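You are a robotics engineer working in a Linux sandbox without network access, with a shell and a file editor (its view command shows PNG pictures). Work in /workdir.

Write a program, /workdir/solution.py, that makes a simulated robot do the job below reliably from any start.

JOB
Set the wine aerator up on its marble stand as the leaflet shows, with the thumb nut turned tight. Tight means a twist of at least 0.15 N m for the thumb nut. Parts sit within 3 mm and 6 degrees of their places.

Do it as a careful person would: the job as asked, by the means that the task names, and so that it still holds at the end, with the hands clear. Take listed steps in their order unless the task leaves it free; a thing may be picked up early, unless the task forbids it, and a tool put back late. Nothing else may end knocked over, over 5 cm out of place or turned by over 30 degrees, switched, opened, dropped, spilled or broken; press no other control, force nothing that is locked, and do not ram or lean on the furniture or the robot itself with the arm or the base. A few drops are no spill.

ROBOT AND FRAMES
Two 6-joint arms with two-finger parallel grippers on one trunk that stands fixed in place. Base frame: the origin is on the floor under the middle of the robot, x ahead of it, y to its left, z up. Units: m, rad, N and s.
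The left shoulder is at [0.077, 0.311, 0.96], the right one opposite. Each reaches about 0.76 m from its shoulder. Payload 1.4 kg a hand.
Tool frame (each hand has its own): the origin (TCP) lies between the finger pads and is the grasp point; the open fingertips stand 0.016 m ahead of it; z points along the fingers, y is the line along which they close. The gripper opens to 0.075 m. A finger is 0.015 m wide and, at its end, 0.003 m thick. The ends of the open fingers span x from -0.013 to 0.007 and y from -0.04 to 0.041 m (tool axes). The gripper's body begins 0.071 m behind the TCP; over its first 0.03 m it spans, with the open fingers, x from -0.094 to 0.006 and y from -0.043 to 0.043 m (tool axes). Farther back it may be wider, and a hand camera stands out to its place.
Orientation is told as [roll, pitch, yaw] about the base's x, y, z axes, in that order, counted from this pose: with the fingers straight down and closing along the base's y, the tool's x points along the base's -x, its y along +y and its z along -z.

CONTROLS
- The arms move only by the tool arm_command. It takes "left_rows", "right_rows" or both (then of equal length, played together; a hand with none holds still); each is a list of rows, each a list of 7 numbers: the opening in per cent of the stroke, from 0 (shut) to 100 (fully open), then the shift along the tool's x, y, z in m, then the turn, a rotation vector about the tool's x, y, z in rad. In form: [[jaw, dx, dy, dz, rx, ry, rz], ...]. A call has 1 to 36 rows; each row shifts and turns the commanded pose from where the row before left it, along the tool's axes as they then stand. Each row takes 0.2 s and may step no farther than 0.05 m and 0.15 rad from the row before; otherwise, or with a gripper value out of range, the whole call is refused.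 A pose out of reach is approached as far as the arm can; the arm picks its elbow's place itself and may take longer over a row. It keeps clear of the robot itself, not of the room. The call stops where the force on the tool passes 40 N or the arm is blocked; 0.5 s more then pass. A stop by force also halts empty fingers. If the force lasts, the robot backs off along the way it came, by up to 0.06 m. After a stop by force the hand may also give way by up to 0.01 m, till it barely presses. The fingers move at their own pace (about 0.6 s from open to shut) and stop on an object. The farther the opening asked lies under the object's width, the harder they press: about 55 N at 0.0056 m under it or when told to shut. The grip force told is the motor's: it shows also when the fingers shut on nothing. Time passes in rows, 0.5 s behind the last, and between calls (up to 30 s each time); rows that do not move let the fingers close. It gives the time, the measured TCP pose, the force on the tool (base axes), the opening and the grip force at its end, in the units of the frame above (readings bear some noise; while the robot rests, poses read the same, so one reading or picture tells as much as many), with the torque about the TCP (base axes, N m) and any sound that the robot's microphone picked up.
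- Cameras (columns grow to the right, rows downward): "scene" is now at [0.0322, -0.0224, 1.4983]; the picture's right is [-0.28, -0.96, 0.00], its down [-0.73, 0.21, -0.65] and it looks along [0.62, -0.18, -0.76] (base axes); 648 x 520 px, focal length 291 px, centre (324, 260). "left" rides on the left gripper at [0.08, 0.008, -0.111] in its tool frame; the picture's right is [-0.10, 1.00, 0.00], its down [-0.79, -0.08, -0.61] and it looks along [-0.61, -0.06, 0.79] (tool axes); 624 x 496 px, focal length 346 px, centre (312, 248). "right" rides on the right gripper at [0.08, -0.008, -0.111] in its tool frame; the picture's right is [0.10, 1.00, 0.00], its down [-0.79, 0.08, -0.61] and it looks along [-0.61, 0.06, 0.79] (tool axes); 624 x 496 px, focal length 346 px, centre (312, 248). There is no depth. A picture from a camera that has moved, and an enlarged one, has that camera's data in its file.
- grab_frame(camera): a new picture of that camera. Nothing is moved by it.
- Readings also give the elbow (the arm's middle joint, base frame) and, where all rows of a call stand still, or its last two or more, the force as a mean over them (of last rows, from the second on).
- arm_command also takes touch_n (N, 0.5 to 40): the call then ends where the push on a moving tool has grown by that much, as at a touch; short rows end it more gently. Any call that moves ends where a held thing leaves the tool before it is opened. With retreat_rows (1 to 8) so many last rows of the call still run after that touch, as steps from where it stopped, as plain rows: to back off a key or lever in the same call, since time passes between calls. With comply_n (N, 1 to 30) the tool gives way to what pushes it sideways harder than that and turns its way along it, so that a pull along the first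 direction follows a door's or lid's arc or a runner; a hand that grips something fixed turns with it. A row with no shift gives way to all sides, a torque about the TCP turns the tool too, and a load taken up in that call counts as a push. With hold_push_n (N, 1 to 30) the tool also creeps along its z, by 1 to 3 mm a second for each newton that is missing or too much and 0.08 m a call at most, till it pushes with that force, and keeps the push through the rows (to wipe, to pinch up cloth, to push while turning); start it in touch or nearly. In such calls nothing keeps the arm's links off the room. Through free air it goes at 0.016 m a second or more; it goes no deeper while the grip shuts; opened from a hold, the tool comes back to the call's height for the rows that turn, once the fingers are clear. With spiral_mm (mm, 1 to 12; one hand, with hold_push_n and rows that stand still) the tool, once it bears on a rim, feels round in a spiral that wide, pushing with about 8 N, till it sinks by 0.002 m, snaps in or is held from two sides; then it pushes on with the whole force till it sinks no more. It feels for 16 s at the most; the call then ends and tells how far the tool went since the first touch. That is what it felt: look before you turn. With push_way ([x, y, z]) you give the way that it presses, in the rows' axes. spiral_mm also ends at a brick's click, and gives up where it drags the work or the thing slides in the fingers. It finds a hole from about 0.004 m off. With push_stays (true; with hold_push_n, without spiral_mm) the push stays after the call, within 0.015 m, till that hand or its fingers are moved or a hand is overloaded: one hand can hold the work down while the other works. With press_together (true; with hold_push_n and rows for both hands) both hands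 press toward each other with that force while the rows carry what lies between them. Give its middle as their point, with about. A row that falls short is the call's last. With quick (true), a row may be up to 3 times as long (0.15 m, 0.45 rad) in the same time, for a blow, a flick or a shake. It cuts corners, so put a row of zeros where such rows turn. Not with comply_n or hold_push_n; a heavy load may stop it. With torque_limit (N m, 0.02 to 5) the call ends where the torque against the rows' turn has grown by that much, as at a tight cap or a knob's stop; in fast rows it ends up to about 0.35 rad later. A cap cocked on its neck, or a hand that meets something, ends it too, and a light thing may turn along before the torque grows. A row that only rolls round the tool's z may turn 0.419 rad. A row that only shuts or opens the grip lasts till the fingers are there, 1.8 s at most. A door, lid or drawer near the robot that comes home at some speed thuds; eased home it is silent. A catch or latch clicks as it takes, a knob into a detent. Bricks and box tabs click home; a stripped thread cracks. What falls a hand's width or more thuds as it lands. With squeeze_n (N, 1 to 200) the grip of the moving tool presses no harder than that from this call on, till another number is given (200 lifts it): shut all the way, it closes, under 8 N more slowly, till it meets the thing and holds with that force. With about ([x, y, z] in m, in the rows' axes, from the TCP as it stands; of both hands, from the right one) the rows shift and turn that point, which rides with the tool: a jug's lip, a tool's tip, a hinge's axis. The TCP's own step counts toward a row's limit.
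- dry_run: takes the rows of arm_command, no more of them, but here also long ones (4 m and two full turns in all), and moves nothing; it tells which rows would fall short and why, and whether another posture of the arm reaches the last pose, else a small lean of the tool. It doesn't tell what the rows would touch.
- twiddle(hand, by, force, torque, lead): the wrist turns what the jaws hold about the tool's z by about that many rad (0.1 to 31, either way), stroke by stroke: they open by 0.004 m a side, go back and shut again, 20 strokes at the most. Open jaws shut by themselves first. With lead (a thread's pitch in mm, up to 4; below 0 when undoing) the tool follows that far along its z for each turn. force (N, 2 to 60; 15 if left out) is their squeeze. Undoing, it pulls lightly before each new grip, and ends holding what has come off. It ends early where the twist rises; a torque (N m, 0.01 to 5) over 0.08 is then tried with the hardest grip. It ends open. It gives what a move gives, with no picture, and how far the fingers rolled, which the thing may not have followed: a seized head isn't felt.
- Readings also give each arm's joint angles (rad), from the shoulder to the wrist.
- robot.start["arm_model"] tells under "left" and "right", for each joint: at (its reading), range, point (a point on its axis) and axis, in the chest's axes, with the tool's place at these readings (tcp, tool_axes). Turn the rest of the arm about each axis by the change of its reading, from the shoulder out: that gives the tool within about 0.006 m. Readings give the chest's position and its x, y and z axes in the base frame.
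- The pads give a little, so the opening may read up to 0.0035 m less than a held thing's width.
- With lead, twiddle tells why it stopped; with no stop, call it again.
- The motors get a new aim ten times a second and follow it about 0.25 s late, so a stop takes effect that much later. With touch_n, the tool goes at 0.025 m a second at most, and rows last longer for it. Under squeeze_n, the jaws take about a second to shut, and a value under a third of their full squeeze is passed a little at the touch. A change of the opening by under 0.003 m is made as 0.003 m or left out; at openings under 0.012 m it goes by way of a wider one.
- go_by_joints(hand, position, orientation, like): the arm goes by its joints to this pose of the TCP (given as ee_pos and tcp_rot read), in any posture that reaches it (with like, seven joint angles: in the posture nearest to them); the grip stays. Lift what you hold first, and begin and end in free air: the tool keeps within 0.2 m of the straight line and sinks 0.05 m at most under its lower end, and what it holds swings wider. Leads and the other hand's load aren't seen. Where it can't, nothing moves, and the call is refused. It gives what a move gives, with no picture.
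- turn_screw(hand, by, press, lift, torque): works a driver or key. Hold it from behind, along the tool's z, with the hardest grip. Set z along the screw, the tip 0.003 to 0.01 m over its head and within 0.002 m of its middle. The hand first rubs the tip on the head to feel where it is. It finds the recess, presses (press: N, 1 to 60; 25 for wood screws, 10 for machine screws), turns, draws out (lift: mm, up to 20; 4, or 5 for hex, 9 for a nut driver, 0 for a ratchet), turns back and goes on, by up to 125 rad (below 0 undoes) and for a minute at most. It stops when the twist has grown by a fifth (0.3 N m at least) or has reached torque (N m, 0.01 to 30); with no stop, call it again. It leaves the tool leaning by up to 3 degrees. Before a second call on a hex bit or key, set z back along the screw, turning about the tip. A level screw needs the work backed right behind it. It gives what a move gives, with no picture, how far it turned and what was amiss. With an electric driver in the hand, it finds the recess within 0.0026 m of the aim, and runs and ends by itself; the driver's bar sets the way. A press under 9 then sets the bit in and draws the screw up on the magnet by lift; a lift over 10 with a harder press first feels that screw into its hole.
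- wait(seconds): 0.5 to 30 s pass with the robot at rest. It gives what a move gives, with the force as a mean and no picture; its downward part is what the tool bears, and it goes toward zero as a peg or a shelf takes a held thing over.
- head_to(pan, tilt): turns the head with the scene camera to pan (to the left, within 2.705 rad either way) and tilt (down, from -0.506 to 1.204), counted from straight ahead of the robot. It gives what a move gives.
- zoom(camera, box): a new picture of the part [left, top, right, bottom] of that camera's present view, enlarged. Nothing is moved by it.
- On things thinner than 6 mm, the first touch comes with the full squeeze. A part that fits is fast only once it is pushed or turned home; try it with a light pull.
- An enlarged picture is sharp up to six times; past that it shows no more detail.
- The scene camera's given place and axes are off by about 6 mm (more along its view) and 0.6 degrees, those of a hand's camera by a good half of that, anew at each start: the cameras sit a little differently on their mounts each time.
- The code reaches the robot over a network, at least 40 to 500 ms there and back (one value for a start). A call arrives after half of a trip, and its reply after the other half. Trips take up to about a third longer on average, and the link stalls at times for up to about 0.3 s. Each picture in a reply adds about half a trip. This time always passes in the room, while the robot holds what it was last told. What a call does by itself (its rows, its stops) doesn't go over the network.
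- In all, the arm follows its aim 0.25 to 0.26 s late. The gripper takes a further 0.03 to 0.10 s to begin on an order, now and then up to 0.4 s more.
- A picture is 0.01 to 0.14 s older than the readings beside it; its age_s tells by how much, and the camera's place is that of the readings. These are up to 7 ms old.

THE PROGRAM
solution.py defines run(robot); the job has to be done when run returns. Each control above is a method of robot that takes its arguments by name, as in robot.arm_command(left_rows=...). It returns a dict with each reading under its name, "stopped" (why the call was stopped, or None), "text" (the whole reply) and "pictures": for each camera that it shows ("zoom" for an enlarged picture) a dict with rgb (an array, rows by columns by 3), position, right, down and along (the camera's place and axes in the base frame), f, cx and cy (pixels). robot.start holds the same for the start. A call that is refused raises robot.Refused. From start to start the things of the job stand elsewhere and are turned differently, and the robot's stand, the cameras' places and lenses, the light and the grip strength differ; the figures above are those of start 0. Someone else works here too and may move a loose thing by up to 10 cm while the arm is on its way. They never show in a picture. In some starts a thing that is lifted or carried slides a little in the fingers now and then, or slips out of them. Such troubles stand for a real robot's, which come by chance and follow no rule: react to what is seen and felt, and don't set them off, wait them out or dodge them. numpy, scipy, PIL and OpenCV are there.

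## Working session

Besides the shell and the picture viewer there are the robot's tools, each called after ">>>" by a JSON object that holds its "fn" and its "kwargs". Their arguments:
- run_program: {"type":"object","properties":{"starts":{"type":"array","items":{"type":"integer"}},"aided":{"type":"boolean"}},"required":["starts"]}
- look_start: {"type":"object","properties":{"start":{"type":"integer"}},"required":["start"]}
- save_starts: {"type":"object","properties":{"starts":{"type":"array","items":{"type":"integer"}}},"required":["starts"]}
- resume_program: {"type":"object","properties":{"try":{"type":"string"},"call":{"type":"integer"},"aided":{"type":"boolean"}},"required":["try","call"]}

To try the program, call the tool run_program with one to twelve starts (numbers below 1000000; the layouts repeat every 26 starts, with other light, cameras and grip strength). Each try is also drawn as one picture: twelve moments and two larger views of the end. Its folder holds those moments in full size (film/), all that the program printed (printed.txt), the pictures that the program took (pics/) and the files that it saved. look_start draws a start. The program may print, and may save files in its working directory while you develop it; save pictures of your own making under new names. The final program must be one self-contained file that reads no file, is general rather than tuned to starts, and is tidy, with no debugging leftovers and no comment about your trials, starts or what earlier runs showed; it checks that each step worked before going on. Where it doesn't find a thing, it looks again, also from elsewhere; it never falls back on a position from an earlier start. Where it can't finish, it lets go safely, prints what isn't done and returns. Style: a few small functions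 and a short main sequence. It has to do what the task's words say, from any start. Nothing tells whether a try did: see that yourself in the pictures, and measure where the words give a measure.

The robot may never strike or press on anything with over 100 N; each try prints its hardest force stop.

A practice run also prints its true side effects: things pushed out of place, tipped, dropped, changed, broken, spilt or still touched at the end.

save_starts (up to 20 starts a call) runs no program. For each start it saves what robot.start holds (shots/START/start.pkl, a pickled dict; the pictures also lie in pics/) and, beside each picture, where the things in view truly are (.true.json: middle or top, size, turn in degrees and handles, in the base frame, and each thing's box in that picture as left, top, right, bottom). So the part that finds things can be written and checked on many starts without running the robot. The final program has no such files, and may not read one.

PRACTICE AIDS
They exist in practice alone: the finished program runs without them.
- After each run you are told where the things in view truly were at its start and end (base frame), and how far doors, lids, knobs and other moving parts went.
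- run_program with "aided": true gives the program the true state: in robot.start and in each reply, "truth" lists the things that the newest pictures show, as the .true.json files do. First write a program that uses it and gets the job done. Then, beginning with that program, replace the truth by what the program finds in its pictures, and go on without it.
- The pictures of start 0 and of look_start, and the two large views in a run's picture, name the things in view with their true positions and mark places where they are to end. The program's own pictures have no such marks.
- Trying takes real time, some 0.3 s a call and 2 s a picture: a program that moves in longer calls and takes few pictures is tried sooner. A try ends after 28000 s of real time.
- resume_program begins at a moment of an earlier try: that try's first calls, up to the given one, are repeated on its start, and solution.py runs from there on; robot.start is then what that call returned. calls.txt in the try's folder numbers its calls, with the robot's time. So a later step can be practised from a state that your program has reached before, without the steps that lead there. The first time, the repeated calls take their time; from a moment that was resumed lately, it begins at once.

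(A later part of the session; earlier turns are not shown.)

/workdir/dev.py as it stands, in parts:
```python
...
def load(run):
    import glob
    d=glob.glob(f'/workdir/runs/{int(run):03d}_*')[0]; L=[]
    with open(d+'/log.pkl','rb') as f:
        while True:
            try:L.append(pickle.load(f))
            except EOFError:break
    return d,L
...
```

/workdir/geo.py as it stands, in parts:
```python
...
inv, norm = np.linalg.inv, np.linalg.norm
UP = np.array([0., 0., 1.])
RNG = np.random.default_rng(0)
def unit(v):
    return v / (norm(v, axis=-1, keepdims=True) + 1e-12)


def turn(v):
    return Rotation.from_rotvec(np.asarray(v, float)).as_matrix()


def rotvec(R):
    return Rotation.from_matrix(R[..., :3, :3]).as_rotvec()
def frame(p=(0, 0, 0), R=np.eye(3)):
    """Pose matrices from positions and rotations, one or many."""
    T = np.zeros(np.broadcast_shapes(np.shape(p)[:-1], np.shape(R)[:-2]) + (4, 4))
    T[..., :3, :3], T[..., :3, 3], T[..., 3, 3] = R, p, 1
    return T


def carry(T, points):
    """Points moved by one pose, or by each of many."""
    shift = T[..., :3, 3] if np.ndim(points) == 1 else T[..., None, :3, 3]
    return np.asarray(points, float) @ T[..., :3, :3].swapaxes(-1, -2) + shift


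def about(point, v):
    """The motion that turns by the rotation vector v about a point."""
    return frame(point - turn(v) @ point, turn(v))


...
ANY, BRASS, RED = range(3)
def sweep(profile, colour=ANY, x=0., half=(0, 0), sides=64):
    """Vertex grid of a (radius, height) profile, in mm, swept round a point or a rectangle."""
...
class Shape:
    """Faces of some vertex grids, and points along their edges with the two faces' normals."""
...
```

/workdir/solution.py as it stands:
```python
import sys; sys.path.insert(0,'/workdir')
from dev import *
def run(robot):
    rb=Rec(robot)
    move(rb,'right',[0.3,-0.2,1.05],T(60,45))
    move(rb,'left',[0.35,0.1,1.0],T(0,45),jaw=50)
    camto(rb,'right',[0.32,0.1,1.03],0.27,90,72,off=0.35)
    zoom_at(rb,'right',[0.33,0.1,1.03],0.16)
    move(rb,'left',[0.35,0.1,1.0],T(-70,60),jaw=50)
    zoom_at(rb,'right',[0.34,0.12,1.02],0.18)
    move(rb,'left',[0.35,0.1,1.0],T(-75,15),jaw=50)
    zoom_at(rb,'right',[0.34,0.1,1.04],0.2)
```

```bash
cd /workdir; cat kin.py dev.py models.py viz.py mont.py; ls runs* shots | head -80
```

```text
import numpy as np
from scipy.spatial.transform import Rotation as Rot
DOWN=np.diag([-1.,1.,-1.])
def rv(v): return Rot.from_rotvec(np.asarray(v,float)).as_matrix()
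def logR(R): return Rot.from_matrix(R).as_rotvec()
def rpy2R(r): return Rot.from_euler('xyz',r).as_matrix()@DOWN
def R2rpy(R): return Rot.from_matrix(R@DOWN).as_euler('xyz')
class Kin:
    def __init__(s,start,side):
        m=start['arm_model'][side]; use=[0,1,3,4,5,6]
        C=np.array(start['chest axes']).T; c=np.array(start['chest position'])
        s.q0=np.array(m['at'])[use]; s.lim=np.array(m['range'])[use]
        s.pt=np.array(m['point'])[use]@C.T+c; s.ax=np.array(m['axis'])[use]@C.T
        s.ax/=np.linalg.norm(s.ax,axis=1)[:,None]
        s.p0=C@np.array(m['tcp'])+c; s.R0=Rot.from_matrix(C@np.array(m['tool_axes']).T).as_matrix()
    def fk(s,q):
        R=np.eye(3);t=np.zeros(3);A=[];P=[]
        for a,p,d in zip(s.ax,s.pt,q-s.q0):
            A.append(R@a);P.append(R@p+t)
            K=np.array([[0,-a[2],a[1]],[a[2],0,-a[0]],[-a[1],a[0],0]])
            Ri=np.eye(3)+np.sin(d)*K+(1-np.cos(d))*K@K
            t=t+R@(p-Ri@p);R=R@Ri
        p=R@s.p0+t;A=np.array(A);P=np.array(P)
        return p,R@s.R0,np.vstack([np.cross(A,p-P).T,A.T]),P
    def ik(s,p,R,q=None,n=60):
        q=(s.q0 if q is None else q).copy()
        for _ in range(n):
            pp,RR,J,_=s.fk(q)
            e=np.r_[p-pp,0.2*logR(R@RR.T)]
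            if np.linalg.norm(e)<1e-5:break
            J=J*np.array([1,1,1,.2,.2,.2])[:,None]
            dq=np.linalg.solve(J.T@J+1e-4*np.eye(6),J.T@e)
            q=np.clip(q+dq/max(1,np.abs(dq).max()/0.4),s.lim[:,0],s.lim[:,1])
        return q,np.linalg.norm(e)
def toolR(yaw,tilt):
    return rv([0,0,yaw])@rv([0,-tilt,0])@DOWN
import sys,pickle,time,numpy as np
from kin import *
np.set_printoptions(precision=4,suppress=True,linewidth=160)
class Rec:
    """Wraps robot, logs every reply to log.pkl."""
    def __init__(s,robot):
        s.r=robot; s.start=robot.start; s.Refused=robot.Refused; s.log=[]; s.last=dict(robot.start); s.tag=''
        s._add('start',{},robot.start)
    def _add(s,n,k,r):
        e={a:b for a,b in r.items() if a!='pictures'}
        e['pictures']={a:{x:y for x,y in p.items() if x!='rgb'} for a,p in r.get('pictures',{}).items()}
        e['call']=n;e['args']=k;e['tag']=s.tag;e['n']=len(s.log)
        s.last.update({a:b for a,b in r.items() if a not in('pictures',)})
        e['state']={a:b for a,b in s.last.items() if a not in('text','arm_model','pictures')}
        s.log.append(e)
        with open('log.pkl','ab') as f: pickle.dump(e,f)
    def __getattr__(s,n):
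        def f(**k):
            r=getattr(s.r,n)(**k); s._add(n,k,r); return r
        return f
def load(run):
    import glob
    d=glob.glob(f'/workdir/runs/{int(run):03d}_*')[0]; L=[]
    with open(d+'/log.pkl','rb') as f:
        while True:
            try:L.append(pickle.load(f))
            except EOFError:break
    return d,L
def pose(rb,side): return np.array(rb.last[side+'_ee_pos']),rpy2R(rb.last[side+'_tcp_rot'])
def rows_to(p0,R0,p1,R1,jaw,step=0.025,turn=0.1):
    w=logR(R0.T@R1); n=int(max(1,np.ceil(max(np.linalg.norm(p1-p0)/step,np.linalg.norm(w)/turn))))
    return [[jaw,*map(float,(R0@rv(w*i/n)).T@(p1-p0)/n),*map(float,w/n)] for i in range(n)]
JAW={'left':100,'right':100}
def move(rb,side,p,R=None,jaw=None,step=0.025,turn=0.1,**k):
    p0,R0=pose(rb,side)
    if jaw is not None: JAW[side]=jaw
    rows=rows_to(p0,R0,np.array(p,float),R0 if R is None else R,JAW[side],step,turn)
    for i in range(0,len(rows),36):
        r=rb.arm_command(**{side+'_rows':rows[i:i+36]},**k)
        if r['stopped']: print('STOP',r['stopped']);break
    return r
def T(yaw,tilt): return toolR(np.radians(yaw),np.radians(tilt))
def proj(c,P):
    d=np.asarray(P,float)-c['position']; z=d@c['along']
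    return np.stack([c['cx']+c['f']*(d@c['right'])/z,c['cy']+c['f']*(d@c['down'])/z],-1)
def zoom_at(rb,cam,P,size):
    """zoom on point P with a field 'size' metres wide"""
    c=rb.grab_frame(camera=cam)['pictures'][cam] if not hasattr(rb,'cams') or cam not in rb.__dict__.get('cams',{}) else rb.cams[cam]
    u=proj(c,P); h=c['f']*size/2/((np.asarray(P)-c['position'])@c['along']); H,W=c['rgb'].shape[:2]
    hv=h*H/W; u=np.clip(u,[h,hv],[W-h,H-hv])
    return rb.zoom(camera=cam,box=[float(u[0]-h),float(u[1]-hv),float(u[0]+h),float(u[1]+hv)])['pictures']['zoom']
def pics(run):
    """list of pictures (with rgb, tag, state, truth) of a run, in order"""
    import glob,cv2,os
    d,L=load(run); F=sorted(glob.glob(d+'/pics/*.png')); out=[]
    first={os.path.basename(f)[4:-4]:f for f in F if os.path.basename(f).startswith('000_')}
    rest=[f for f in F if not os.path.basename(f).startswith('000_')]
    rest.sort(key=lambda f:int(os.path.basename(f).split('_')[0]))
    need=sum(len(e['pictures']) for e in L[1:]); rest=rest[len(rest)-need:] if len(rest)>need else rest
    k=0
    for e in L:
        for name,c in e['pictures'].items():
            if e['call']=='start':
                if name not in first: continue
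                f=first[name]
            else: f=rest[k];k+=1
            c=dict(c);c['file']=f;c['cam']=e['args'].get('camera',name);c['state']=e['state'];c['tag']=e['tag'];c['truth']=e.get('truth');c['id']=int(os.path.basename(f).split('_')[0])
            c['rgb']=cv2.imread(f)[:,:,::-1].copy();out.append(c)
    return out
def rawpic(f):
    import json,cv2
    c={k:np.array(v) if isinstance(v,list) else v for k,v in json.load(open(f[:-4]+'.json')).items()}
    c['rgb']=cv2.imread(f)[:,:,::-1].copy();c['file']=f;return c
def camto(rb,side,target,dist,yaw,tilt,off=0.25,**k):
    R=T(yaw,tilt); cam=np.array([0.08,0,-0.111]); a=0.657-off
    d=R@np.array([-np.sin(a),0,np.cos(a)])
    return move(rb,side,np.array(target)-d*dist-R@cam,R,**k)
from geo import *
D0=dict(bx=80,by=52,br=20,bh=20,bc=1.5,px=-50,pr=9,fr=16,fh=0.01,fz=8,cz=190,cr=13,ch=3,cc=5,pw=6,pz=209.6,pc=2.7,pd=2,sr=3.85,sz=221,sx=25,so=33.5,si=29.25,sh=5,sc=1.5,
 cup_r=28.5,cup_i=25.5,cup_h=18,cup_f=3.5,
 L=75,aw=13,ah=20,hw=6.25,bw=8,bt=8,ro=28,ri=18.2,rc=1.5,
 n_r=14,n_b=9,n_z=4,n_h=18,n_c=2,n_d=3,
 s_r=26.5,s_l=22.2,s_z=14,s_h=24,s_i=19,s_f=3,s_c=2,
 a_s=5.2,a_z1=18,a_n=17.5,a_z2=45,a_z3=60,a_r=26.3,a_b0=62,a_b1=88,a_h=100,a_i=23,a_g=26,
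 h_r=22.5,h_i=18.5,h_h=63)
def grids(name,d):
    g=type('D',(),d)
    if name=='stand': return [
        sweep([(g.br,0),(g.br,g.bh-g.bc),(g.br-g.bc,g.bh)],ANY,0,(g.bx-g.br,g.by-g.br),32),
        sweep([(g.fr,g.bh),(g.fr,g.bh+g.fh),(g.pr,g.bh+g.fz),(g.pr,g.cz-g.ch-g.cc),(g.cr,g.cz-g.ch),(g.cr,g.cz)],BRASS,g.px),
        sweep([(g.pw,g.cz),(g.pw,g.pz-g.pc),(g.pw-g.pd,g.pz)],BRASS,g.px,sides=4),
        sweep([(g.sr,g.pz),(g.sr,g.sz-1),(g.sr-1,g.sz)],ANY,g.px,sides=32),
        sweep([(g.so,g.bh),(g.so,g.bh+g.sh),(g.si+g.sc,g.bh+g.sh),(g.si,g.bh+g.sh-g.sc),(g.si,g.bh)]+[(g.so,g.bh)],BRASS,g.sx)]
    if name=='cup': return [sweep([(g.cup_r,0),(g.cup_r,g.cup_h),(g.cup_i,g.cup_h),(g.cup_i,g.cup_f)])]
    if name=='arm': return [
        sweep([(g.aw,0),(g.aw,g.ah),(g.hw,g.ah),(g.hw,0),(g.aw,0)],BRASS,sides=4),
        sweep([(g.bw,0),(g.bw,g.bt)],BRASS,(g.aw+g.L-g.ro+1)/2,((g.L-g.ro+1-g.aw)/2-g.bw,0),4),
        sweep([(g.ro,0),(g.ro,g.bt),(g.ri+g.rc,g.bt),(g.ri,g.bt-g.rc),(g.ri,0),(g.ro,0)],BRASS,g.L)]
    if name=='nut': return [sweep([(g.n_b,0),(g.n_b,g.n_z),(g.n_r,g.n_z),(g.n_r,g.n_h-g.n_c),(g.n_r-g.n_d,g.n_h)],BRASS)]
    if name=='sieve': return [sweep([(g.s_l-g.s_c,0),(g.s_l,g.s_c),(g.s_l,g.s_z),(g.s_r,g.s_z),(g.s_r,g.s_h),(g.s_i,g.s_h),(g.s_i,g.s_f)])]
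    if name=='aerator': return [sweep([(g.a_s,0),(g.a_s,g.a_z1),(g.a_n,g.a_z2),(g.a_n,g.a_z3),(g.a_g,g.a_z3),(g.a_g,g.a_h),(g.a_i,g.a_h),(g.a_i,g.a_b0+3)]),
        sweep([(g.a_g,g.a_b0),(g.a_r,g.a_b0),(g.a_r,g.a_b1),(g.a_g,g.a_b1),(g.a_g,g.a_b0)],RED)]
    if name=='holder': return [sweep([(g.h_r,0),(g.h_r,g.h_h),(g.h_i,g.h_h),(g.h_i,3)])]
NAMES={'marble aerator stand':'stand','drip cup':'cup','ring arm':'arm','wine aerator':'aerator','sediment sieve':'sieve','thumb nut':'nut'}
def truth_poses(truth,d=D0):
    out={}
    for t in truth:
        if t['name'] in NAMES:
            n=NAMES[t['name']];R=turn([0,0,np.radians(t['yaw'])]);p=np.array(t['centre'],float);p[2]-=t['size'][2]/2
            if n=='arm':p-=R[:,0]*(d['L']+d['ro']-d['aw'])/2000
            out[n]=frame(p,R)
    return out
from geo import *
def overlay(view,bodies,others=(),scale=1,text=None):
    im=cv2.resize(view.rgb,None,fx=scale,fy=scale,interpolation=cv2.INTER_CUBIC)
    for o in outlines([view],bodies,others,2000):
        for u,s_ in zip((o.u+.5)*scale-.5,o.rim):
            cv2.circle(im,tuple(int(x) for x in np.round(u*16)),10,(0,255,0) if s_ else (0,255,255),-1,cv2.LINE_AA,4)
    if text: cv2.putText(im,text,(4,16),0,0.55,(255,0,0),2)
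    return im
import sys
from PIL import Image, ImageDraw
def mont(files,out,cols=2,scale=1.0,label=True):
    ims=[Image.open(f).convert('RGB') if isinstance(f,str) else Image.fromarray(f) for f in files]
    w=int(max(i.width for i in ims)*scale);h=int(max(i.height for i in ims)*scale)
    rows=(len(ims)+cols-1)//cols
    M=Image.new('RGB',(w*cols,h*rows))
    for k,i in enumerate(ims):
        i=i.resize((int(i.width*scale),int(i.height*scale)),Image.LANCZOS)
        if label and isinstance(files[k],str):
            ImageDraw.Draw(i).text((3,3),'/'.join(files[k].split('/')[-3:]),fill=(255,255,0))
        M.paste(i,((k%cols)*w,(k//cols)*h))
    M.save(out)
if __name__=='__main__':
    mont(sys.argv[4:],sys.argv[1],int(sys.argv[2]),float(sys.argv[3]))
runs:
001_start0
003_start0
004_start0
005_start0
006_start0
007_start0

shots:
0
1
10
11
12
2
3
4
5
6
7
8
9
```

```bash
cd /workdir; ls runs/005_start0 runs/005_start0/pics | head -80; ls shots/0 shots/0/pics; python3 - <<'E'
import pickle
s=pickle.load(open('shots/0/start.pkl','rb'))
for k,v in s.items():
    if k not in('pictures','text'): print(k,v)
E
cat shots/0/pics/000_scene.true.json
```

```text
runs/005_start0:
calls.txt
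film
film.png
log.pkl
pics
printed.txt
solution.py

runs/005_start0/pics:
000_left.json
000_left.png
000_right.json
000_right.png
000_scene.json
000_scene.png
002_scene.json
002_scene.png
003_zoom.json
003_zoom.png
004_zoom.json
004_zoom.png
005_zoom.json
005_zoom.png
006_zoom.json
006_zoom.png
007_zoom.json
007_zoom.png
010_right.json
010_right.png
011_zoom.json
011_zoom.png
012_zoom.json
012_zoom.png
014_right.json
014_right.png
015_zoom.json
015_zoom.png
018_right.json
018_right.png
019_zoom.json
019_zoom.png
020_zoom.json
020_zoom.png
022_right.json
022_right.png
023_zoom.json
023_zoom.png
024_zoom.json
024_zoom.png
028_right.json
028_right.png
029_zoom.json
029_zoom.png
033_right.json
033_right.png
034_zoom.json
034_zoom.png
036_right.json
036_right.png
038_zoom.json
038_zoom.png
042_right.json
042_right.png
043_zoom.json
043_zoom.png
045_right.json
045_right.png
046_zoom.json
046_zoom.png
052_left.json
052_left.png
053_zoom.json
053_zoom.png
057_left.json
057_left.png
058_zoom.json
058_zoom.png
059_zoom.json
059_zoom.png
shots/0:
pics
start.pkl

shots/0/pics:
000_left.json
000_left.png
000_left.true.json
000_right.json
000_right.png
000_right.true.json
000_scene.json
000_scene.png
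000_scene.true.json
stopped None
time_s 0.0
left_ee_pos [0.26, 0.4591, 1.0016]
left_tcp_rot [0.009, 0.0, 0.004]
left_force [0.1, -0.2, -0.2]
left_torque [0.02, -0.01, 0.02]
left_finger_gap 0.0749
left_gripper_force 0.1
left_joint angles [-0.574, 0.072, 0.0, 1.667, 1.4, 1.578, -0.571]
left_elbow [0.093, 0.3211, 1.223]
right_ee_pos [0.2588, -0.4603, 1.0016]
right_tcp_rot [-0.009, 0.0, -0.005]
right_force [0.3, -1.0, 1.4]
right_torque [-0.04, 0.0, 0.01]
right_finger_gap 0.0749
right_gripper_force 0.1
right_joint angles [-0.579, 0.07, 0.0, 1.667, 1.398, 1.578, -0.574]
right_elbow [0.092, -0.3208, 1.2231]
chest position [-0.0001, 0.0, 0.96]
chest axes [[1.0, -0.0002, 0.0], [0.0002, 1.0, 0.0], [0.0, 0.0, 1.0]]
head pan, tilt [-0.279, 0.864]
arm_model {'left': {'at': [-0.57456, 0.07086, 0.0, 1.66661, 1.40028, 1.57813, -0.57072], 'range': [[-2.58309, 3.01942], [-1.53589, 2.05949], [0.0, 0.0], [0.03491, 3.05433], [-1.53589, 1.53589], [0.03491, 3.10669], [-2.05949, 2.05949]], 'point': [[0.06, 0.3, -0.0409], [0.0768, 0.3108, 0.0], [0.0768, 0.3108, 0.0], [0.0925, 0.321, 0.2633], [0.3037, 0.4577, 0.2819], [0.3371, 0.4794, 0.208], [0.3039, 0.4582, 0.1726]], 'axis': [[0.0, 0.0, -1.0], [-0.5435, 0.8394, 0.0], [0.0, 0.0, 0.0], [-0.5435, 0.8394, 0.0], [-0.5435, 0.8394, 0.0], [0.8394, 0.5434, 0.0038], [0.0007, -0.0082, 1.0]], 'slides': [False, False, False, False, False, False, False], 'tcp': [0.2598, 0.4591, 0.0416], 'tool_axes': [[-1.0, -0.0038, 0.0007], [-0.0038, 1.0, 0.0082], [-0.0007, 0.0082, -1.0]]}, 'right': {'at': [-0.5791, 0.06981, 0.0, 1.66766, 1.39853, 1.57865, -0.57421], 'range': [[-2.58309, 3.01942], [-1.53589, 2.05949], [0.0, 0.0], [0.03491, 3.05433], [-1.53589, 1.53589], [0.03491, 3.10669], [-2.05949, 2.05949]], 'point': [[0.06, -0.3, -0.0409], [0.0768, -0.3109, 0.0], [0.0768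, -0.3109, 0.0], [0.0922, -0.321, 0.2634], [0.3027, -0.4587, 0.2819], [0.3361, -0.4805, 0.2081], [0.3031, -0.4593, 0.1726]], 'axis': [[0.0, 0.0, 1.0], [0.5473, 0.837, 0.0], [0.0, 0.0, 0.0], [0.5473, 0.837, 0.0], [0.5473, 0.837, 0.0], [-0.8369, 0.5473, -0.0056], [0.0004, -0.0096, -1.0]], 'slides': [False, False, False, False, False, False, False], 'tcp': [0.2591, -0.4603, 0.0416], 'tool_axes': [[-1.0, 0.0049, -0.0005], [0.0049, 0.9999, -0.0096], [0.0004, -0.0096, -1.0]]}}
{"time_s": 0.0, "things": [{"name": "marble aerator stand", "centre": [0.508, -0.005, 0.88], "size": [0.16, 0.104, 0.221], "yaw": -90.0, "tilt": 0, "foot_top_z": [0.769, 0.99], "box": [237, 257, 305, 325]}, {"name": "drip cup", "centre": [0.413, 0.125, 0.778], "size": [0.057, 0.057, 0.018], "yaw": -90.0, "tilt": 0, "foot_top_z": [0.769, 0.787], "box": [219, 333, 243, 357]}, {"name": "ring arm", "centre": [0.518, 0.17, 0.779], "size": [0.116, 0.056, 0.02], "yaw": -90.0, "tilt": 0, "foot_top_z": [0.769, 0.789], "box": [188, 304, 234, 326]}, {"name": "wine aerator", "centre": [0.417, -0.202, 0.819], "size": [0.052, 0.052, 0.1], "yaw": 158.0, "tilt": 0, "foot_top_z": [0.769, 0.869], "box": [342, 286, 363, 316]}, {"name": "sediment sieve", "centre": [0.519, -0.187, 0.781], "size": [0.053, 0.053, 0.024], "yaw": 6.0, "tilt": 0, "foot_top_z": [0.769, 0.793], "box": [325, 275, 343, 292]}, {"name": "thumb nut", "centre": [0.372, -0.006, 0.778], "size": [0.028, 0.028, 0.018], "yaw": 147.0, "tilt": 0, "foot_top_z": [0.769, 0.787], "box": [278, 340, 290, 352]}]}
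```

View /workdir/start0/pics/000_scene.png

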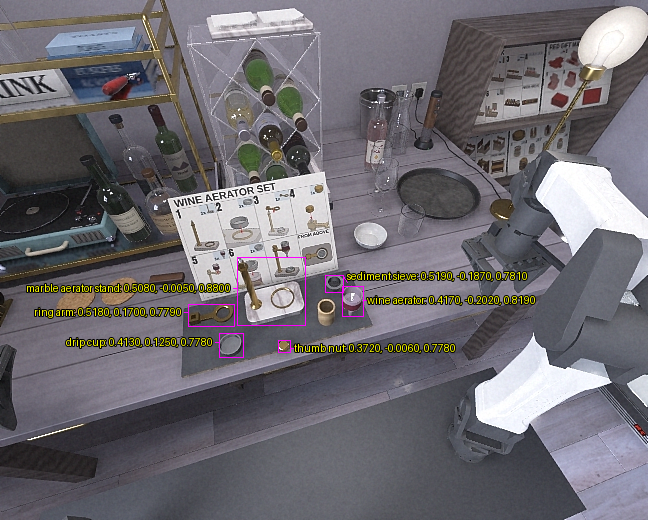

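```bash
cd /workdir; P=runs/005_start0/pics; python3 mont.py tmp/m.png 4 0.62 $P/003_zoom.png $P/004_zoom.png $P/005_zoom.png $P/006_zoom.png $P/010_right.png $P/011_zoom.png $P/014_right.png $P/015_zoom.png $P/022_right.png $P/028_right.png $P/033_right.png $P/036_right.png; cat runs/005_start0/printed.txt | head -30; cat runs/005_start0/solution.py; cat cal4.py cal5.py; python3 - <<'E'
import json,glob
for s in range(13):
    t=json.load(open(f'/workdir/shots/{s}/pics/000_scene.true.json'))['things']
    print(s,' | '.join(f"{x['name'].split()[-1]} {x['centre'][0]:.3f},{x['centre'][1]:.3f} y{x['yaw']:.0f}"+(f" t{x['tilt']}" if x['tilt'] else '') for x in t))
E
```

```text
import sys; sys.path.insert(0,'/workdir')
from dev import *
class C: pass
def run(robot):
    rb=Rec(robot)
    rb.head_to(pan=0.0,tilt=0.95)
    rb.__dict__['cams']={}
    def look(cam,targets):
        rb.cams[cam]=rb.grab_frame(camera=cam)['pictures'][cam]
        for P,s in targets: zoom_at(rb,cam,P,s)
    top=[0.508,0.043,0.972]; seat=[0.508,-0.005,0.787]; cup=[0.413,0.125,0.778]; arm=[0.518,0.17,0.779]; aer=[0.417,-0.202,0.819]; sv=[0.519,-0.187,0.781]; nut=[0.372,-0.006,0.778]
    look('scene',[(top,0.2),(seat,0.26),([0.47,0.12,0.78],0.28),([0.46,-0.18,0.8],0.28),([0.42,0.0,0.78],0.28)])
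    def camto(side,target,dist,yaw,tilt,off=0.25):
        R=T(yaw,tilt); cam=np.array([0.08,0,-0.111]); a=0.657-off
        d=R@np.array([-np.sin(a),0,np.cos(a)])
        move(rb,side,np.array(target)-d*dist-R@cam,R)
    camto('right',top,0.19,40,50); look('right',[(top,0.09),([0.508,0.02,0.8],0.18)])
    camto('right',top,0.19,75,60); look('right',[(top,0.09)])
    camto('right',top,0.19,20,35); look('right',[(top,0.09),([0.508,0.02,0.8],0.18)])
    camto('right',seat,0.26,35,15); look('right',[(seat,0.2),([0.508,-0.03,0.79],0.1)])
    move(rb,'right',[0.42,-0.15,0.95],T(30,15))
    camto('right',sv,0.24,-10,15); look('right',[(sv,0.09)])
    move(rb,'right',[0.36,-0.2,0.95],T(0,30))
    camto('right',aer,0.2,0,45); look('right',[(aer,0.16)])
    camto('right',aer,0.22,30,62); look('right',[(aer,0.16)])
    move(rb,'right',[0.30,-0.2,0.92],T(30,30))
    camto('right',nut,0.2,40,15); look('right',[(nut,0.06)])
    camto('right',nut,0.2,20,48); look('right',[(nut,0.06)])
    move(rb,'right',[0.28,-0.1,0.92],T(30,30))
    move(rb,'right',[0.25,-0.3,1.0],T(30,10))
    camto('left',top,0.19,-30,50); look('left',[(top,0.09)])
    move(rb,'left',[0.36,0.2,0.95],T(-30,20))
    camto('left',arm,0.24,-30,5); look('left',[(arm,0.15),([0.518,0.215,0.78],0.06)])
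    camto('left',arm,0.22,-10,38); look('left',[(arm,0.15),([0.518,0.215,0.78],0.06)])
    camto('left',cup,0.22,-30,5); look('left',[(cup,0.09)])
    camto('left',cup,0.2,-30,38); look('left',[(cup,0.09),([0.508,0.02,0.8],0.18)])
from dev import *; from geo import *
D,G,poses=pickle.load(open('tmp/cal2.pkl','rb'))
st0=pickle.load(open('shots/0/start.pkl','rb'))
mount={'left':np.array([-3.9,-2,5.86])/1000,'right':np.array([1.4,-.9,.36])/1000}
for side in('left','right'):
    K=Kin(st0,side);A=[];Y=[]
    for g,pl in G:
        c=g[0]
        if c['cam']!=side:continue
        st=c['state'];Tr=frame(st[side+'_ee_pos'],rpy2R(st[side+'_tcp_rot']))
        Tt=pl.motion()@Tr@frame(-mount[side])
        e=np.r_[Tt[:3,3]-Tr[:3,3],rotvec(Tt@inv(Tr))]
        q=np.array(st[side+'_joint angles'])[[0,1,3,4,5,6]];p,R,J,_=K.fk(q)
        print(c['id'],q.round(2),(e*[1e3,1e3,1e3,57.3,57.3,57.3]).round(1),'fk-read',((p-Tr[:3,3])*1000).round(1),'joint eq',np.degrees(np.linalg.solve(J,e)).round(1))
        A.append(np.c_[J*0.03,np.r_[np.eye(3),np.zeros((3,3))]*0.008,np.r_[R,np.zeros((3,3))]*0.005,np.r_[np.zeros((3,3)),R]*0.005]);Y.append(e)
    W=np.array([1e3,1e3,1e3,300,300,300])
    for cols,name in((6,'joints'),(9,'joints+base'),(15,'all')):
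        a=np.concatenate([x[:,:cols]*W[:,None] for x in A]);y=np.concatenate([x*W for x in Y])
        x=np.linalg.solve(a.T@a+np.eye(cols),a.T@y);r=(y-a@x).reshape(-1,6)/W*[1e3,1e3,1e3,57.3,57.3,57.3]
        print(name,np.degrees(x[:6]*.03).round(2),(x[6:9]*8).round(1),(x[9:12]*5).round(1),'rms',r.std(0).round(2))
    print(r.round(1))
from cal2 import *
import models
Dd,G,poses=pickle.load(open('tmp/cal2.pkl','rb'))
D=dict(D0);D.update(bX=250,bY=100,bT=9,h_r=23.5,h_i=19.5,h_x=130)
def gf(n,d):
    if n=='board': return [sweep([(0,-d['bT']),(0,0)],ANY,0,(d['bX'],d['bY']),4)]
    return grids(n,d)
poses['board']=frame([0.468,0,0.769],turn([0,0,-np.pi/2]));poses['holder']=frame([0.423,-0.13,0.769])
B={n:Body(Shape(*gf(n,D)),poses[n],*([] if n=='stand' else [Play(poses[n][:3,3],[.001,.001,.0003],[0,0,0.01*(n in('arm','board'))])])) for n in poses}
for g,pl in G: pl.doubt=np.eye(6)
V=[View(c,pl) for g,pl in G for c in g]
D=bundle(V,B,D,['bX','bY','bT','h_r','h_i','h_h','bh','bc','by','bx','br','sh','s_l','s_c','a_r','a_g','cup_r','cup_h','n_r','aw','ro'],(3,3,2,1.5,1,1),gridf=gf)
print(carry(inv(B['board'].pose),B['holder'].pose[:3,3]),B['board'].pose[:3,3],carry(inv(B['board'].pose),B['stand'].pose[:3,3]))
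0 stand 0.508,-0.005 y-90 | cup 0.413,0.125 y-90 | arm 0.518,0.170 y-90 | aerator 0.417,-0.202 y158 | sieve 0.519,-0.187 y6 | nut 0.372,-0.006 y147
1 stand 0.458,0.045 y-90 | cup 0.363,0.175 y-90 | arm 0.468,0.220 y-90 | aerator 0.423,-0.083 y-113 | sieve 0.364,-0.206 y53 t28 | nut 0.307,0.108 y19 t41 | board 0.418,0.050 y-90 | leaflet 0.628,0.040 y-90 | tumbler 0.630,-0.460 y-90 | dish 0.620,-0.310 y-90
2 stand 0.469,-0.033 y-45 | cup 0.362,0.088 y89 | arm 0.336,0.193 y46 | aerator 0.378,-0.085 y66 | sieve 0.609,-0.225 y-87 | nut 0.257,0.052 y-45 | board 0.437,-0.058 y-45 | brush 0.382,0.311 y-53 | leaflet 0.592,0.083 y-45 | coaster 0.283,0.410 y-35
3 stand 0.505,-0.073 y-90 | cup 0.409,0.016 y-96 | arm 0.491,0.110 y96 | aerator 0.498,-0.226 y175 | sieve 0.387,-0.108 y-95 | nut 0.415,0.137 y-90 | board 0.465,-0.068 y-90
4 stand 0.540,-0.033 y-45 | cup 0.383,0.019 y165 | arm 0.423,0.098 y-45 | aerator 0.581,-0.266 y30 | sieve 0.483,-0.167 y-60 | nut 0.404,-0.080 y-110 | brush 0.452,0.311 y-53 | board 0.508,-0.058 y-45 | coaster 0.353,0.410 y-35 | leaflet 0.663,0.083 y-45
5 stand 0.508,-0.005 y-90 | cup 0.399,0.074 y-112 | arm 0.518,0.170 y-90 | aerator 0.395,-0.049 y67 | sieve 0.530,-0.181 y-4 | nut 0.558,0.261 y-92 t15 | board 0.468,0.000 y-90 | leaflet 0.678,-0.010 y-90
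6 stand 0.469,0.108 y-45 | cup 0.323,0.063 y137 | arm 0.352,0.239 y-45 | aerator 0.433,-0.017 y-174 | sieve 0.574,-0.103 y138 | nut 0.276,0.180 y129 | board 0.437,0.084 y-45 | brush 0.382,0.453 y-53 | leaflet 0.592,0.225 y-45 | coaster 0.283,0.552 y-35 | cap 0.692,0.302 y135 t90
7 stand 0.557,0.018 y-86 | cup 0.427,0.004 y-147 | arm 0.568,0.220 y-90 | aerator 0.422,-0.107 y-115 | sieve 0.492,-0.207 y128 t25 | nut 0.468,0.255 y-90 | board 0.518,0.050 y-90
8 stand 0.490,-0.060 y-45 | cup 0.331,-0.036 y-45 | arm 0.373,0.071 y-45 | aerator 0.471,-0.193 y-83 | sieve 0.575,-0.308 y120 | nut 0.367,-0.089 y38 | board 0.459,-0.085 y-45 | brush 0.417,0.276 y-53 | leaflet 0.628,0.048 y-45 | coaster 0.318,0.375 y-35
9 stand 0.504,0.036 y-90 | cup 0.384,0.077 y-94 | arm 0.515,0.211 y-90 | aerator 0.502,-0.118 y110 | sieve 0.459,-0.219 y9 t21 | nut 0.454,0.214 y162 | board 0.464,0.041 y-90 | leaflet 0.678,-0.010 y-90Traceback (most recent call last):
  File "<stdin>", line 4, in <module>
  File "<stdin>", line 4, in <genexpr>
KeyError: 'yaw'
```

View /workdir/tmp/m.png

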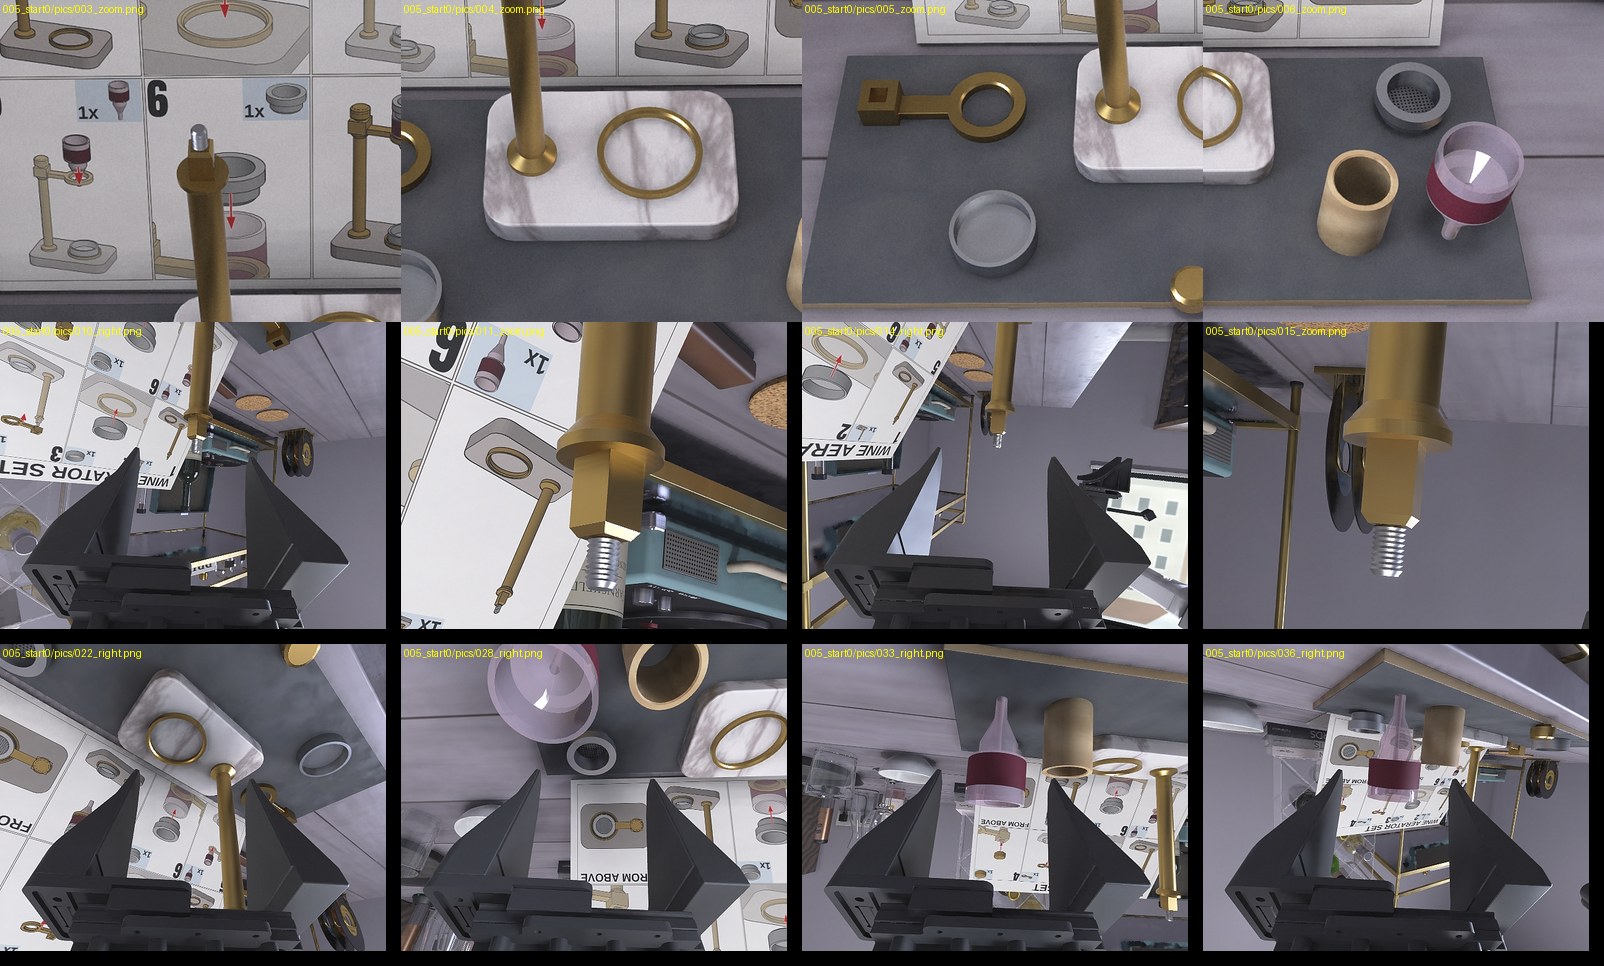

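```bash
cd /workdir; python3 - <<'E'
import re
s=open('geo.py').read()
s=s.replace('''def turn(v):
    return Rotation.from_rotvec(np.asarray(v, float)).as_matrix()
''','''def turn(v):
    """Rotation matrices from rotation vectors, one or many."""
    K, angle = np.cross(np.eye(3), np.asarray(v, float)[..., None, :]), norm(v, axis=-1)[..., None, None]
    return np.eye(3) + np.sinc(angle / np.pi) * K + np.sinc(angle / 2 / np.pi) ** 2 / 2 * K @ K
''')
open('geo.py','w').write(s)
E
cat > parts.py <<'E'
from geo import *

BOARD = Shape(sweep([(0, -9), (0, 0)], half=(250, 100), sides=4))
HOLDER = Shape(sweep([(23, 0), (23, 63), (19, 63), (19, 3)]))
STAND = Shape(sweep([(20, 0), (20, 18.5), (18.5, 20)], half=(60, 32), sides=32),
              sweep([(16, 20), (9, 28), (9, 182), (13, 187), (13, 190)], BRASS, -50),
              sweep([(6, 190), (6, 206.9), (4, 209.6)], BRASS, -50, sides=4),
              sweep([(3.85, 209.6), (3.85, 220), (2.85, 221)], ANY, -50, sides=32),
              sweep([(33.5, 20), (33.5, 25), (30.75, 25), (29.25, 23.5), (29.25, 20), (33.5, 20)], BRASS, 25))
CUP = Shape(sweep([(28.5, 0), (28.5, 18), (25.5, 18), (25.5, 3.5)]))
RING_ARM = Shape(sweep([(13, 0), (13, 20), (6.25, 20), (6.25, 0), (13, 0)], BRASS, sides=4),
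                 sweep([(8, 0), (8, 8)], BRASS, 30.5, (9.5, 0), 4),
                 sweep([(28, 0), (28, 8), (19.7, 8), (18.2, 6.5), (18.2, 0), (28, 0)], BRASS, 75))
NUT = Shape(sweep([(9, 0), (9, 4), (14, 4), (14, 16), (11, 18)], BRASS))
AERATOR = Shape(sweep([(5.2, 0), (5.2, 18), (17.5, 45), (17.5, 60), (26, 60), (26, 100), (23, 100), (23, 65)]),
                sweep([(26, 62), (26.3, 62), (26.3, 88), (26, 88), (26, 62)], RED))
SIEVE = Shape(sweep([(20.2, 0), (22.2, 2), (22.2, 14), (26.5, 14), (26.5, 24), (19, 24), (19, 3)]))

# Sections of a finger: z, least x, and the inner and outer y from its pad, in mm.
FINGER = np.array([(-63, -92, 3, 25), (-55, -78, 3.4, 25), (-37, -52, 2.4, 18), (-19, -35.7, 1.3, 10.3),
                   (-3, -21.3, .3, 5.9), (12, -7.8, 0, 3.4), (15, -4.4, 0, 2.7)]) / 1000
FINGER_EDGE = 0.0062


def finger_grid(side):
    z, back, inner, outer = FINGER.T
    front = np.full_like(z, FINGER_EDGE)
    corners = [(front, inner), (front, outer), (back, outer), (back, inner)]
    return np.array([np.c_[x, side * y, z] for x, y in corners[::side]]), ANY, np.zeros((0, 6))


FINGERS = {side: Shape(finger_grid(side)) for side in (1, -1)}
PALM = Shape(sweep([(45, -100), (45, -60)], ANY, -44, (6, 40), 4))
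FINGER_POINTS = np.array([(x, y, z) for z, back, *ys in FINGER for y in ys
                          for x in np.linspace(back, FINGER_EDGE, 2 + int(-back / 0.02))])
# Balls round the gripper's body, the wrist and the camera: x, y, z and radius.
BALLS = np.array([(x, y, -86, 23) for x in (-79, -44, -9) for y in (-28, 0, 28)]
                 + [(-44, y, -115, 45) for y in (-15, 15)] + [(-44, 0, -166, 55)]
                 + [(25, 0, -120, 20), (55, 0, -120, 20), (87, 0, -120, 24)]) / 1000
E
cat > arms.py <<'E'
from parts import *

JOINTS = [0, 1, 3, 4, 5, 6]
WORK = np.array([0.5, 0, 0.85])


def pointing(yaw, tilt):
    """The tool's rotation with the fingers tilted from straight down toward a compass direction."""
    return turn(np.multiply.outer(yaw, UP)) @ turn(np.multiply.outer(tilt, (0, -1, 0))) @ np.diag([-1., 1, -1])


def angle(axis, a, b):
    """The turn about an axis that leads from direction a to direction b."""
    return np.arctan2(np.cross(a, b) @ axis, (a * b).sum(-1) - (a @ axis) * (b @ axis))


class Arm:
    """An arm's kinematics, for one posture or many: a swivel, three parallel hinges and a two-joint wrist."""

    def __init__(self, start, side):
        model = start['arm_model'][side]
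        chest = frame(start['chest position'], np.transpose(start['chest axes']))
        self.zero, self.limits = np.array(model['at'])[JOINTS], np.array(model['range'])[JOINTS].T
        self.points = carry(chest, model['point'])[JOINTS]
        self.axes = unit(np.array(model['axis'])[JOINTS] @ chest[:3, :3].T)
        self.tool = chest @ frame(model['tcp'], Rotation.from_matrix(np.transpose(model['tool_axes'])).as_matrix())
        self.wrist = self.points[5] + self.axes[5] * ((self.points[4] - self.points[5]) @ self.axes[5])

    def links(self, q):
        motions = [np.eye(4)]
        for point, axis, change in zip(self.points, self.axes, np.moveaxis(q - self.zero, -1, 0)):
            motions.append(motions[-1] @ about(point, np.multiply.outer(change, axis)))
        return motions[1:]

    def pose(self, q):
        return self.links(q)[-1] @ self.tool

    def jacobian(self, q):
        links = self.links(q)
        axes = np.array([T[:3, :3] @ axis for T, axis in zip(links, self.axes)])
        levers = self.pose(q)[:3, 3] - [carry(T, point) for T, point in zip(links, self.points)]
        return np.c_[np.cross(axes, levers), axes].T

    def solve(self, T):
        """The joint angles for tool poses; a pose that is too far off gets a straight elbow."""
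        (swivel, hinge, _, _, nod, roll), (foot, shoulder, elbow, carpus, _, _) = self.axes, self.points
        turned = lambda axis, by: turn(np.multiply.outer(by, axis))
        M = T @ inv(self.tool)
        d1 = angle(swivel, self.wrist - foot, carry(M, self.wrist) - foot)
        M = about(foot, np.multiply.outer(-d1, swivel)) @ M
        way, level = M[..., :3, :3] @ roll, np.cross(hinge, nod)
        level *= np.sign(level @ roll)
        d5 = angle(nod, roll, level) + np.arcsin(np.clip(way @ np.cross(nod, level), -1, 1))
        pitch = angle(hinge, turned(nod, d5) @ roll, way)
        d6 = angle(roll, nod, inv(turned(hinge, pitch) @ turned(nod, d5)) @ M[..., :3, :3] @ nod)
        reach = carry(M, self.wrist) + turned(hinge, pitch) @ (carpus - self.wrist) - shoulder
        upper, fore = elbow - shoulder, carpus - elbow
        bend = ((reach ** 2).sum(-1) - upper @ upper - fore @ fore) / (2 * norm(upper) * norm(fore))
        d3 = np.arccos(np.clip(bend, -1, 1)) - angle(hinge, upper, fore)
        d2 = angle(hinge, upper + turned(hinge, d3) @ fore, reach)
        q = self.zero + np.stack([d1, d2, d3, pitch - d2 - d3, d5, d6], -1)
        middle = self.limits.mean(0)
        return middle + (q - middle + np.pi) % (2 * np.pi) - np.pi

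    def slack(self, q):
        """How far the postures keep from the joints' limits and from a straight elbow."""
        return np.minimum(q - self.limits[0] - [0, 0, .5, 0, 0, 0], self.limits[1] - q).min(-1)
E
python3 - <<'E'
s=open('/workdir/geo.py').read()
s=s.replace("return frame(point - turn(v) @ point, turn(v))","R = turn(v)\n    return frame(point - R @ point, R)")
open('/workdir/geo.py','w').write(s)
E
cat > t1.py <<'E'
from arms import *
import pickle,time
np.set_printoptions(precision=3,suppress=True,linewidth=160)
for s in range(13):
    st=pickle.load(open(f'shots/{s}/start.pkl','rb'))
    for side in('left','right'):
        A=Arm(st,side);q=RNG.uniform(A.limits[0]+[1,0.5,.3,.1,.1,.1],A.limits[1]-[1,1,1,.1,.1,.1],(2000,6))
        t=time.time();T=A.pose(q);q2=A.solve(T);t=time.time()-t
        e=abs(q-q2).max(1)
        print(s,side,np.percentile(e,[50,90]),round(t,3),A.zero,st[side+'_ee_pos'],st[side+'_tcp_rot'],st[side+'_finger_gap'])
E
python3 t1.py
```

```text
0 left [0.    3.142] 0.012 [-0.575  0.071  1.667  1.4    1.578 -0.571] [0.26, 0.4591, 1.0016] [0.009, 0.0, 0.004] 0.0749
0 right [0.    3.142] 0.01 [-0.579  0.07   1.668  1.399  1.579 -0.574] [0.2588, -0.4603, 1.0016] [-0.009, 0.0, -0.005] 0.0749
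1 left [0.    3.142] 0.01 [0.429 0.083 1.647 1.408 1.574 0.426] [0.2836, 0.1781, 1.003] [0.002, -0.003, -0.003] 0.075
1 right [0.    3.142] 0.009 [-0.513  0.082  1.656  1.4    1.578 -0.51 ] [0.2717, -0.4454, 1.0012] [-0.008, 0.0, -0.003] 0.075
2 left [0.    3.142] 0.009 [0.747 0.258 1.439 1.441 1.574 0.744] [0.2652, 0.0705, 1.0032] [0.0, -0.005, -0.004] 0.075
2 right [0.    3.142] 0.008 [0.519 0.24  1.463 1.436 1.575 0.514] [0.3067, -0.1349, 1.0032] [-0.002, -0.005, 0.005] 0.075
3 left [0.001 3.142] 0.009 [-0.515  0.081  1.661  1.395  1.578 -0.509] [0.2717, 0.4457, 1.0003] [0.009, -0.002, 0.007] 0.075
3 right [0.    3.142] 0.01 [0.428 0.079 1.65  1.409 1.574 0.423] [0.2829, -0.1792, 1.0031] [-0.002, -0.005, 0.005] 0.075
4 left [0.    3.142] 0.01 [0.713 0.185 1.531 1.424 1.563 0.708] [0.2573, 0.0897, 1.0033] [-0.007, 0.003, -0.005] 0.0749
4 right [0.    3.142] 0.009 [-0.636  0.078  1.655  1.404  1.581 -0.63 ] [0.2511, -0.4751, 1.0025] [-0.011, 0.002, -0.005] 0.0749
5 left [0.    3.142] 0.008 [-0.577  0.07   1.67   1.397  1.578 -0.571] [0.2595, 0.4597, 1.001] [0.009, 0.0, 0.005] 0.075
5 right [0.    3.142] 0.009 [0.545 0.287 1.402 1.447 1.574 0.541] [0.3125, -0.1213, 1.0032] [0.0, -0.007, 0.003] 0.075
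6 left [0.    3.142] 0.009 [ 0.361 -0.016  1.624  1.526  1.572  0.357] [0.2635, 0.207, 1.0343] [-0.002, -0.009, -0.003] 0.0749
6 right [0.    3.142] 0.008 [-0.409  0.095  1.637  1.412  1.579 -0.406] [0.2871, -0.4188, 1.0025] [-0.007, 0.005, -0.004] 0.0749
7 left [0.    3.142] 0.008 [0.712 0.181 1.53  1.428 1.575 0.706] [0.2579, 0.0924, 1.0043] [0.002, -0.003, -0.005] 0.075
7 right [0.    3.142] 0.008 [-0.548  0.076  1.657  1.403  1.58  -0.541] [0.2654, -0.4536, 1.0026] [-0.01, 0.0, -0.007] 0.075
8 left [0.    3.142] 0.009 [0.788 0.343 1.327 1.465 1.574 0.784] [0.2704, 0.0454, 1.0033] [-0.002, -0.005, -0.003] 0.075
8 right [0.    3.142] 0.009 [0.235 0.172 1.545 1.42  1.567 0.232] [0.3245, -0.2255, 1.0032] [0.005, -0.003, 0.004] 0.075
9 left [0.    3.142] 0.009 [0.547 0.289 1.399 1.449 1.565 0.541] [0.3117, 0.1191, 1.0036] [-0.007, -0.002, -0.005] 0.075
9 right [0.    3.142] 0.008 [-0.543  0.09   1.644  1.41   1.578 -0.54 ] [0.2675, -0.4532, 1.0021] [-0.004, 0.005, -0.003] 0.075
10 left [0.    3.142] 0.009 [0.511 0.226 1.48  1.433 1.562 0.506] [0.3037, 0.1371, 1.0035] [-0.009, 0.002, -0.005] 0.0752
10 right [0.    3.142] 0.008 [-0.513  0.082  1.654  1.4    1.58  -0.508] [0.2718, -0.4455, 1.0018] [-0.011, 0.0, -0.005] 0.0752
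11 left [0.    3.142] 0.008 [0.516 0.236 1.467 1.435 1.564 0.514] [0.3052, 0.1349, 1.0037] [-0.007, 0.0, -0.002] 0.0751
11 right [0.    3.142] 0.008 [0.716 0.189 1.525 1.423 1.576 0.711] [0.2592, -0.0895, 1.0033] [-0.002, -0.005, 0.005] 0.0751
12 left [0.    3.142] 0.015 [-0.562  0.074  1.659  1.404  1.577 -0.558] [0.2626, 0.4563, 1.0025] [0.007, 0.0, 0.003] 0.0751
12 right [0.    3.142] 0.008 [-0.598  0.084  1.647  1.406  1.577 -0.594] [0.2589, -0.4667, 1.0027] [-0.007, 0.0, -0.005] 0.0751
```

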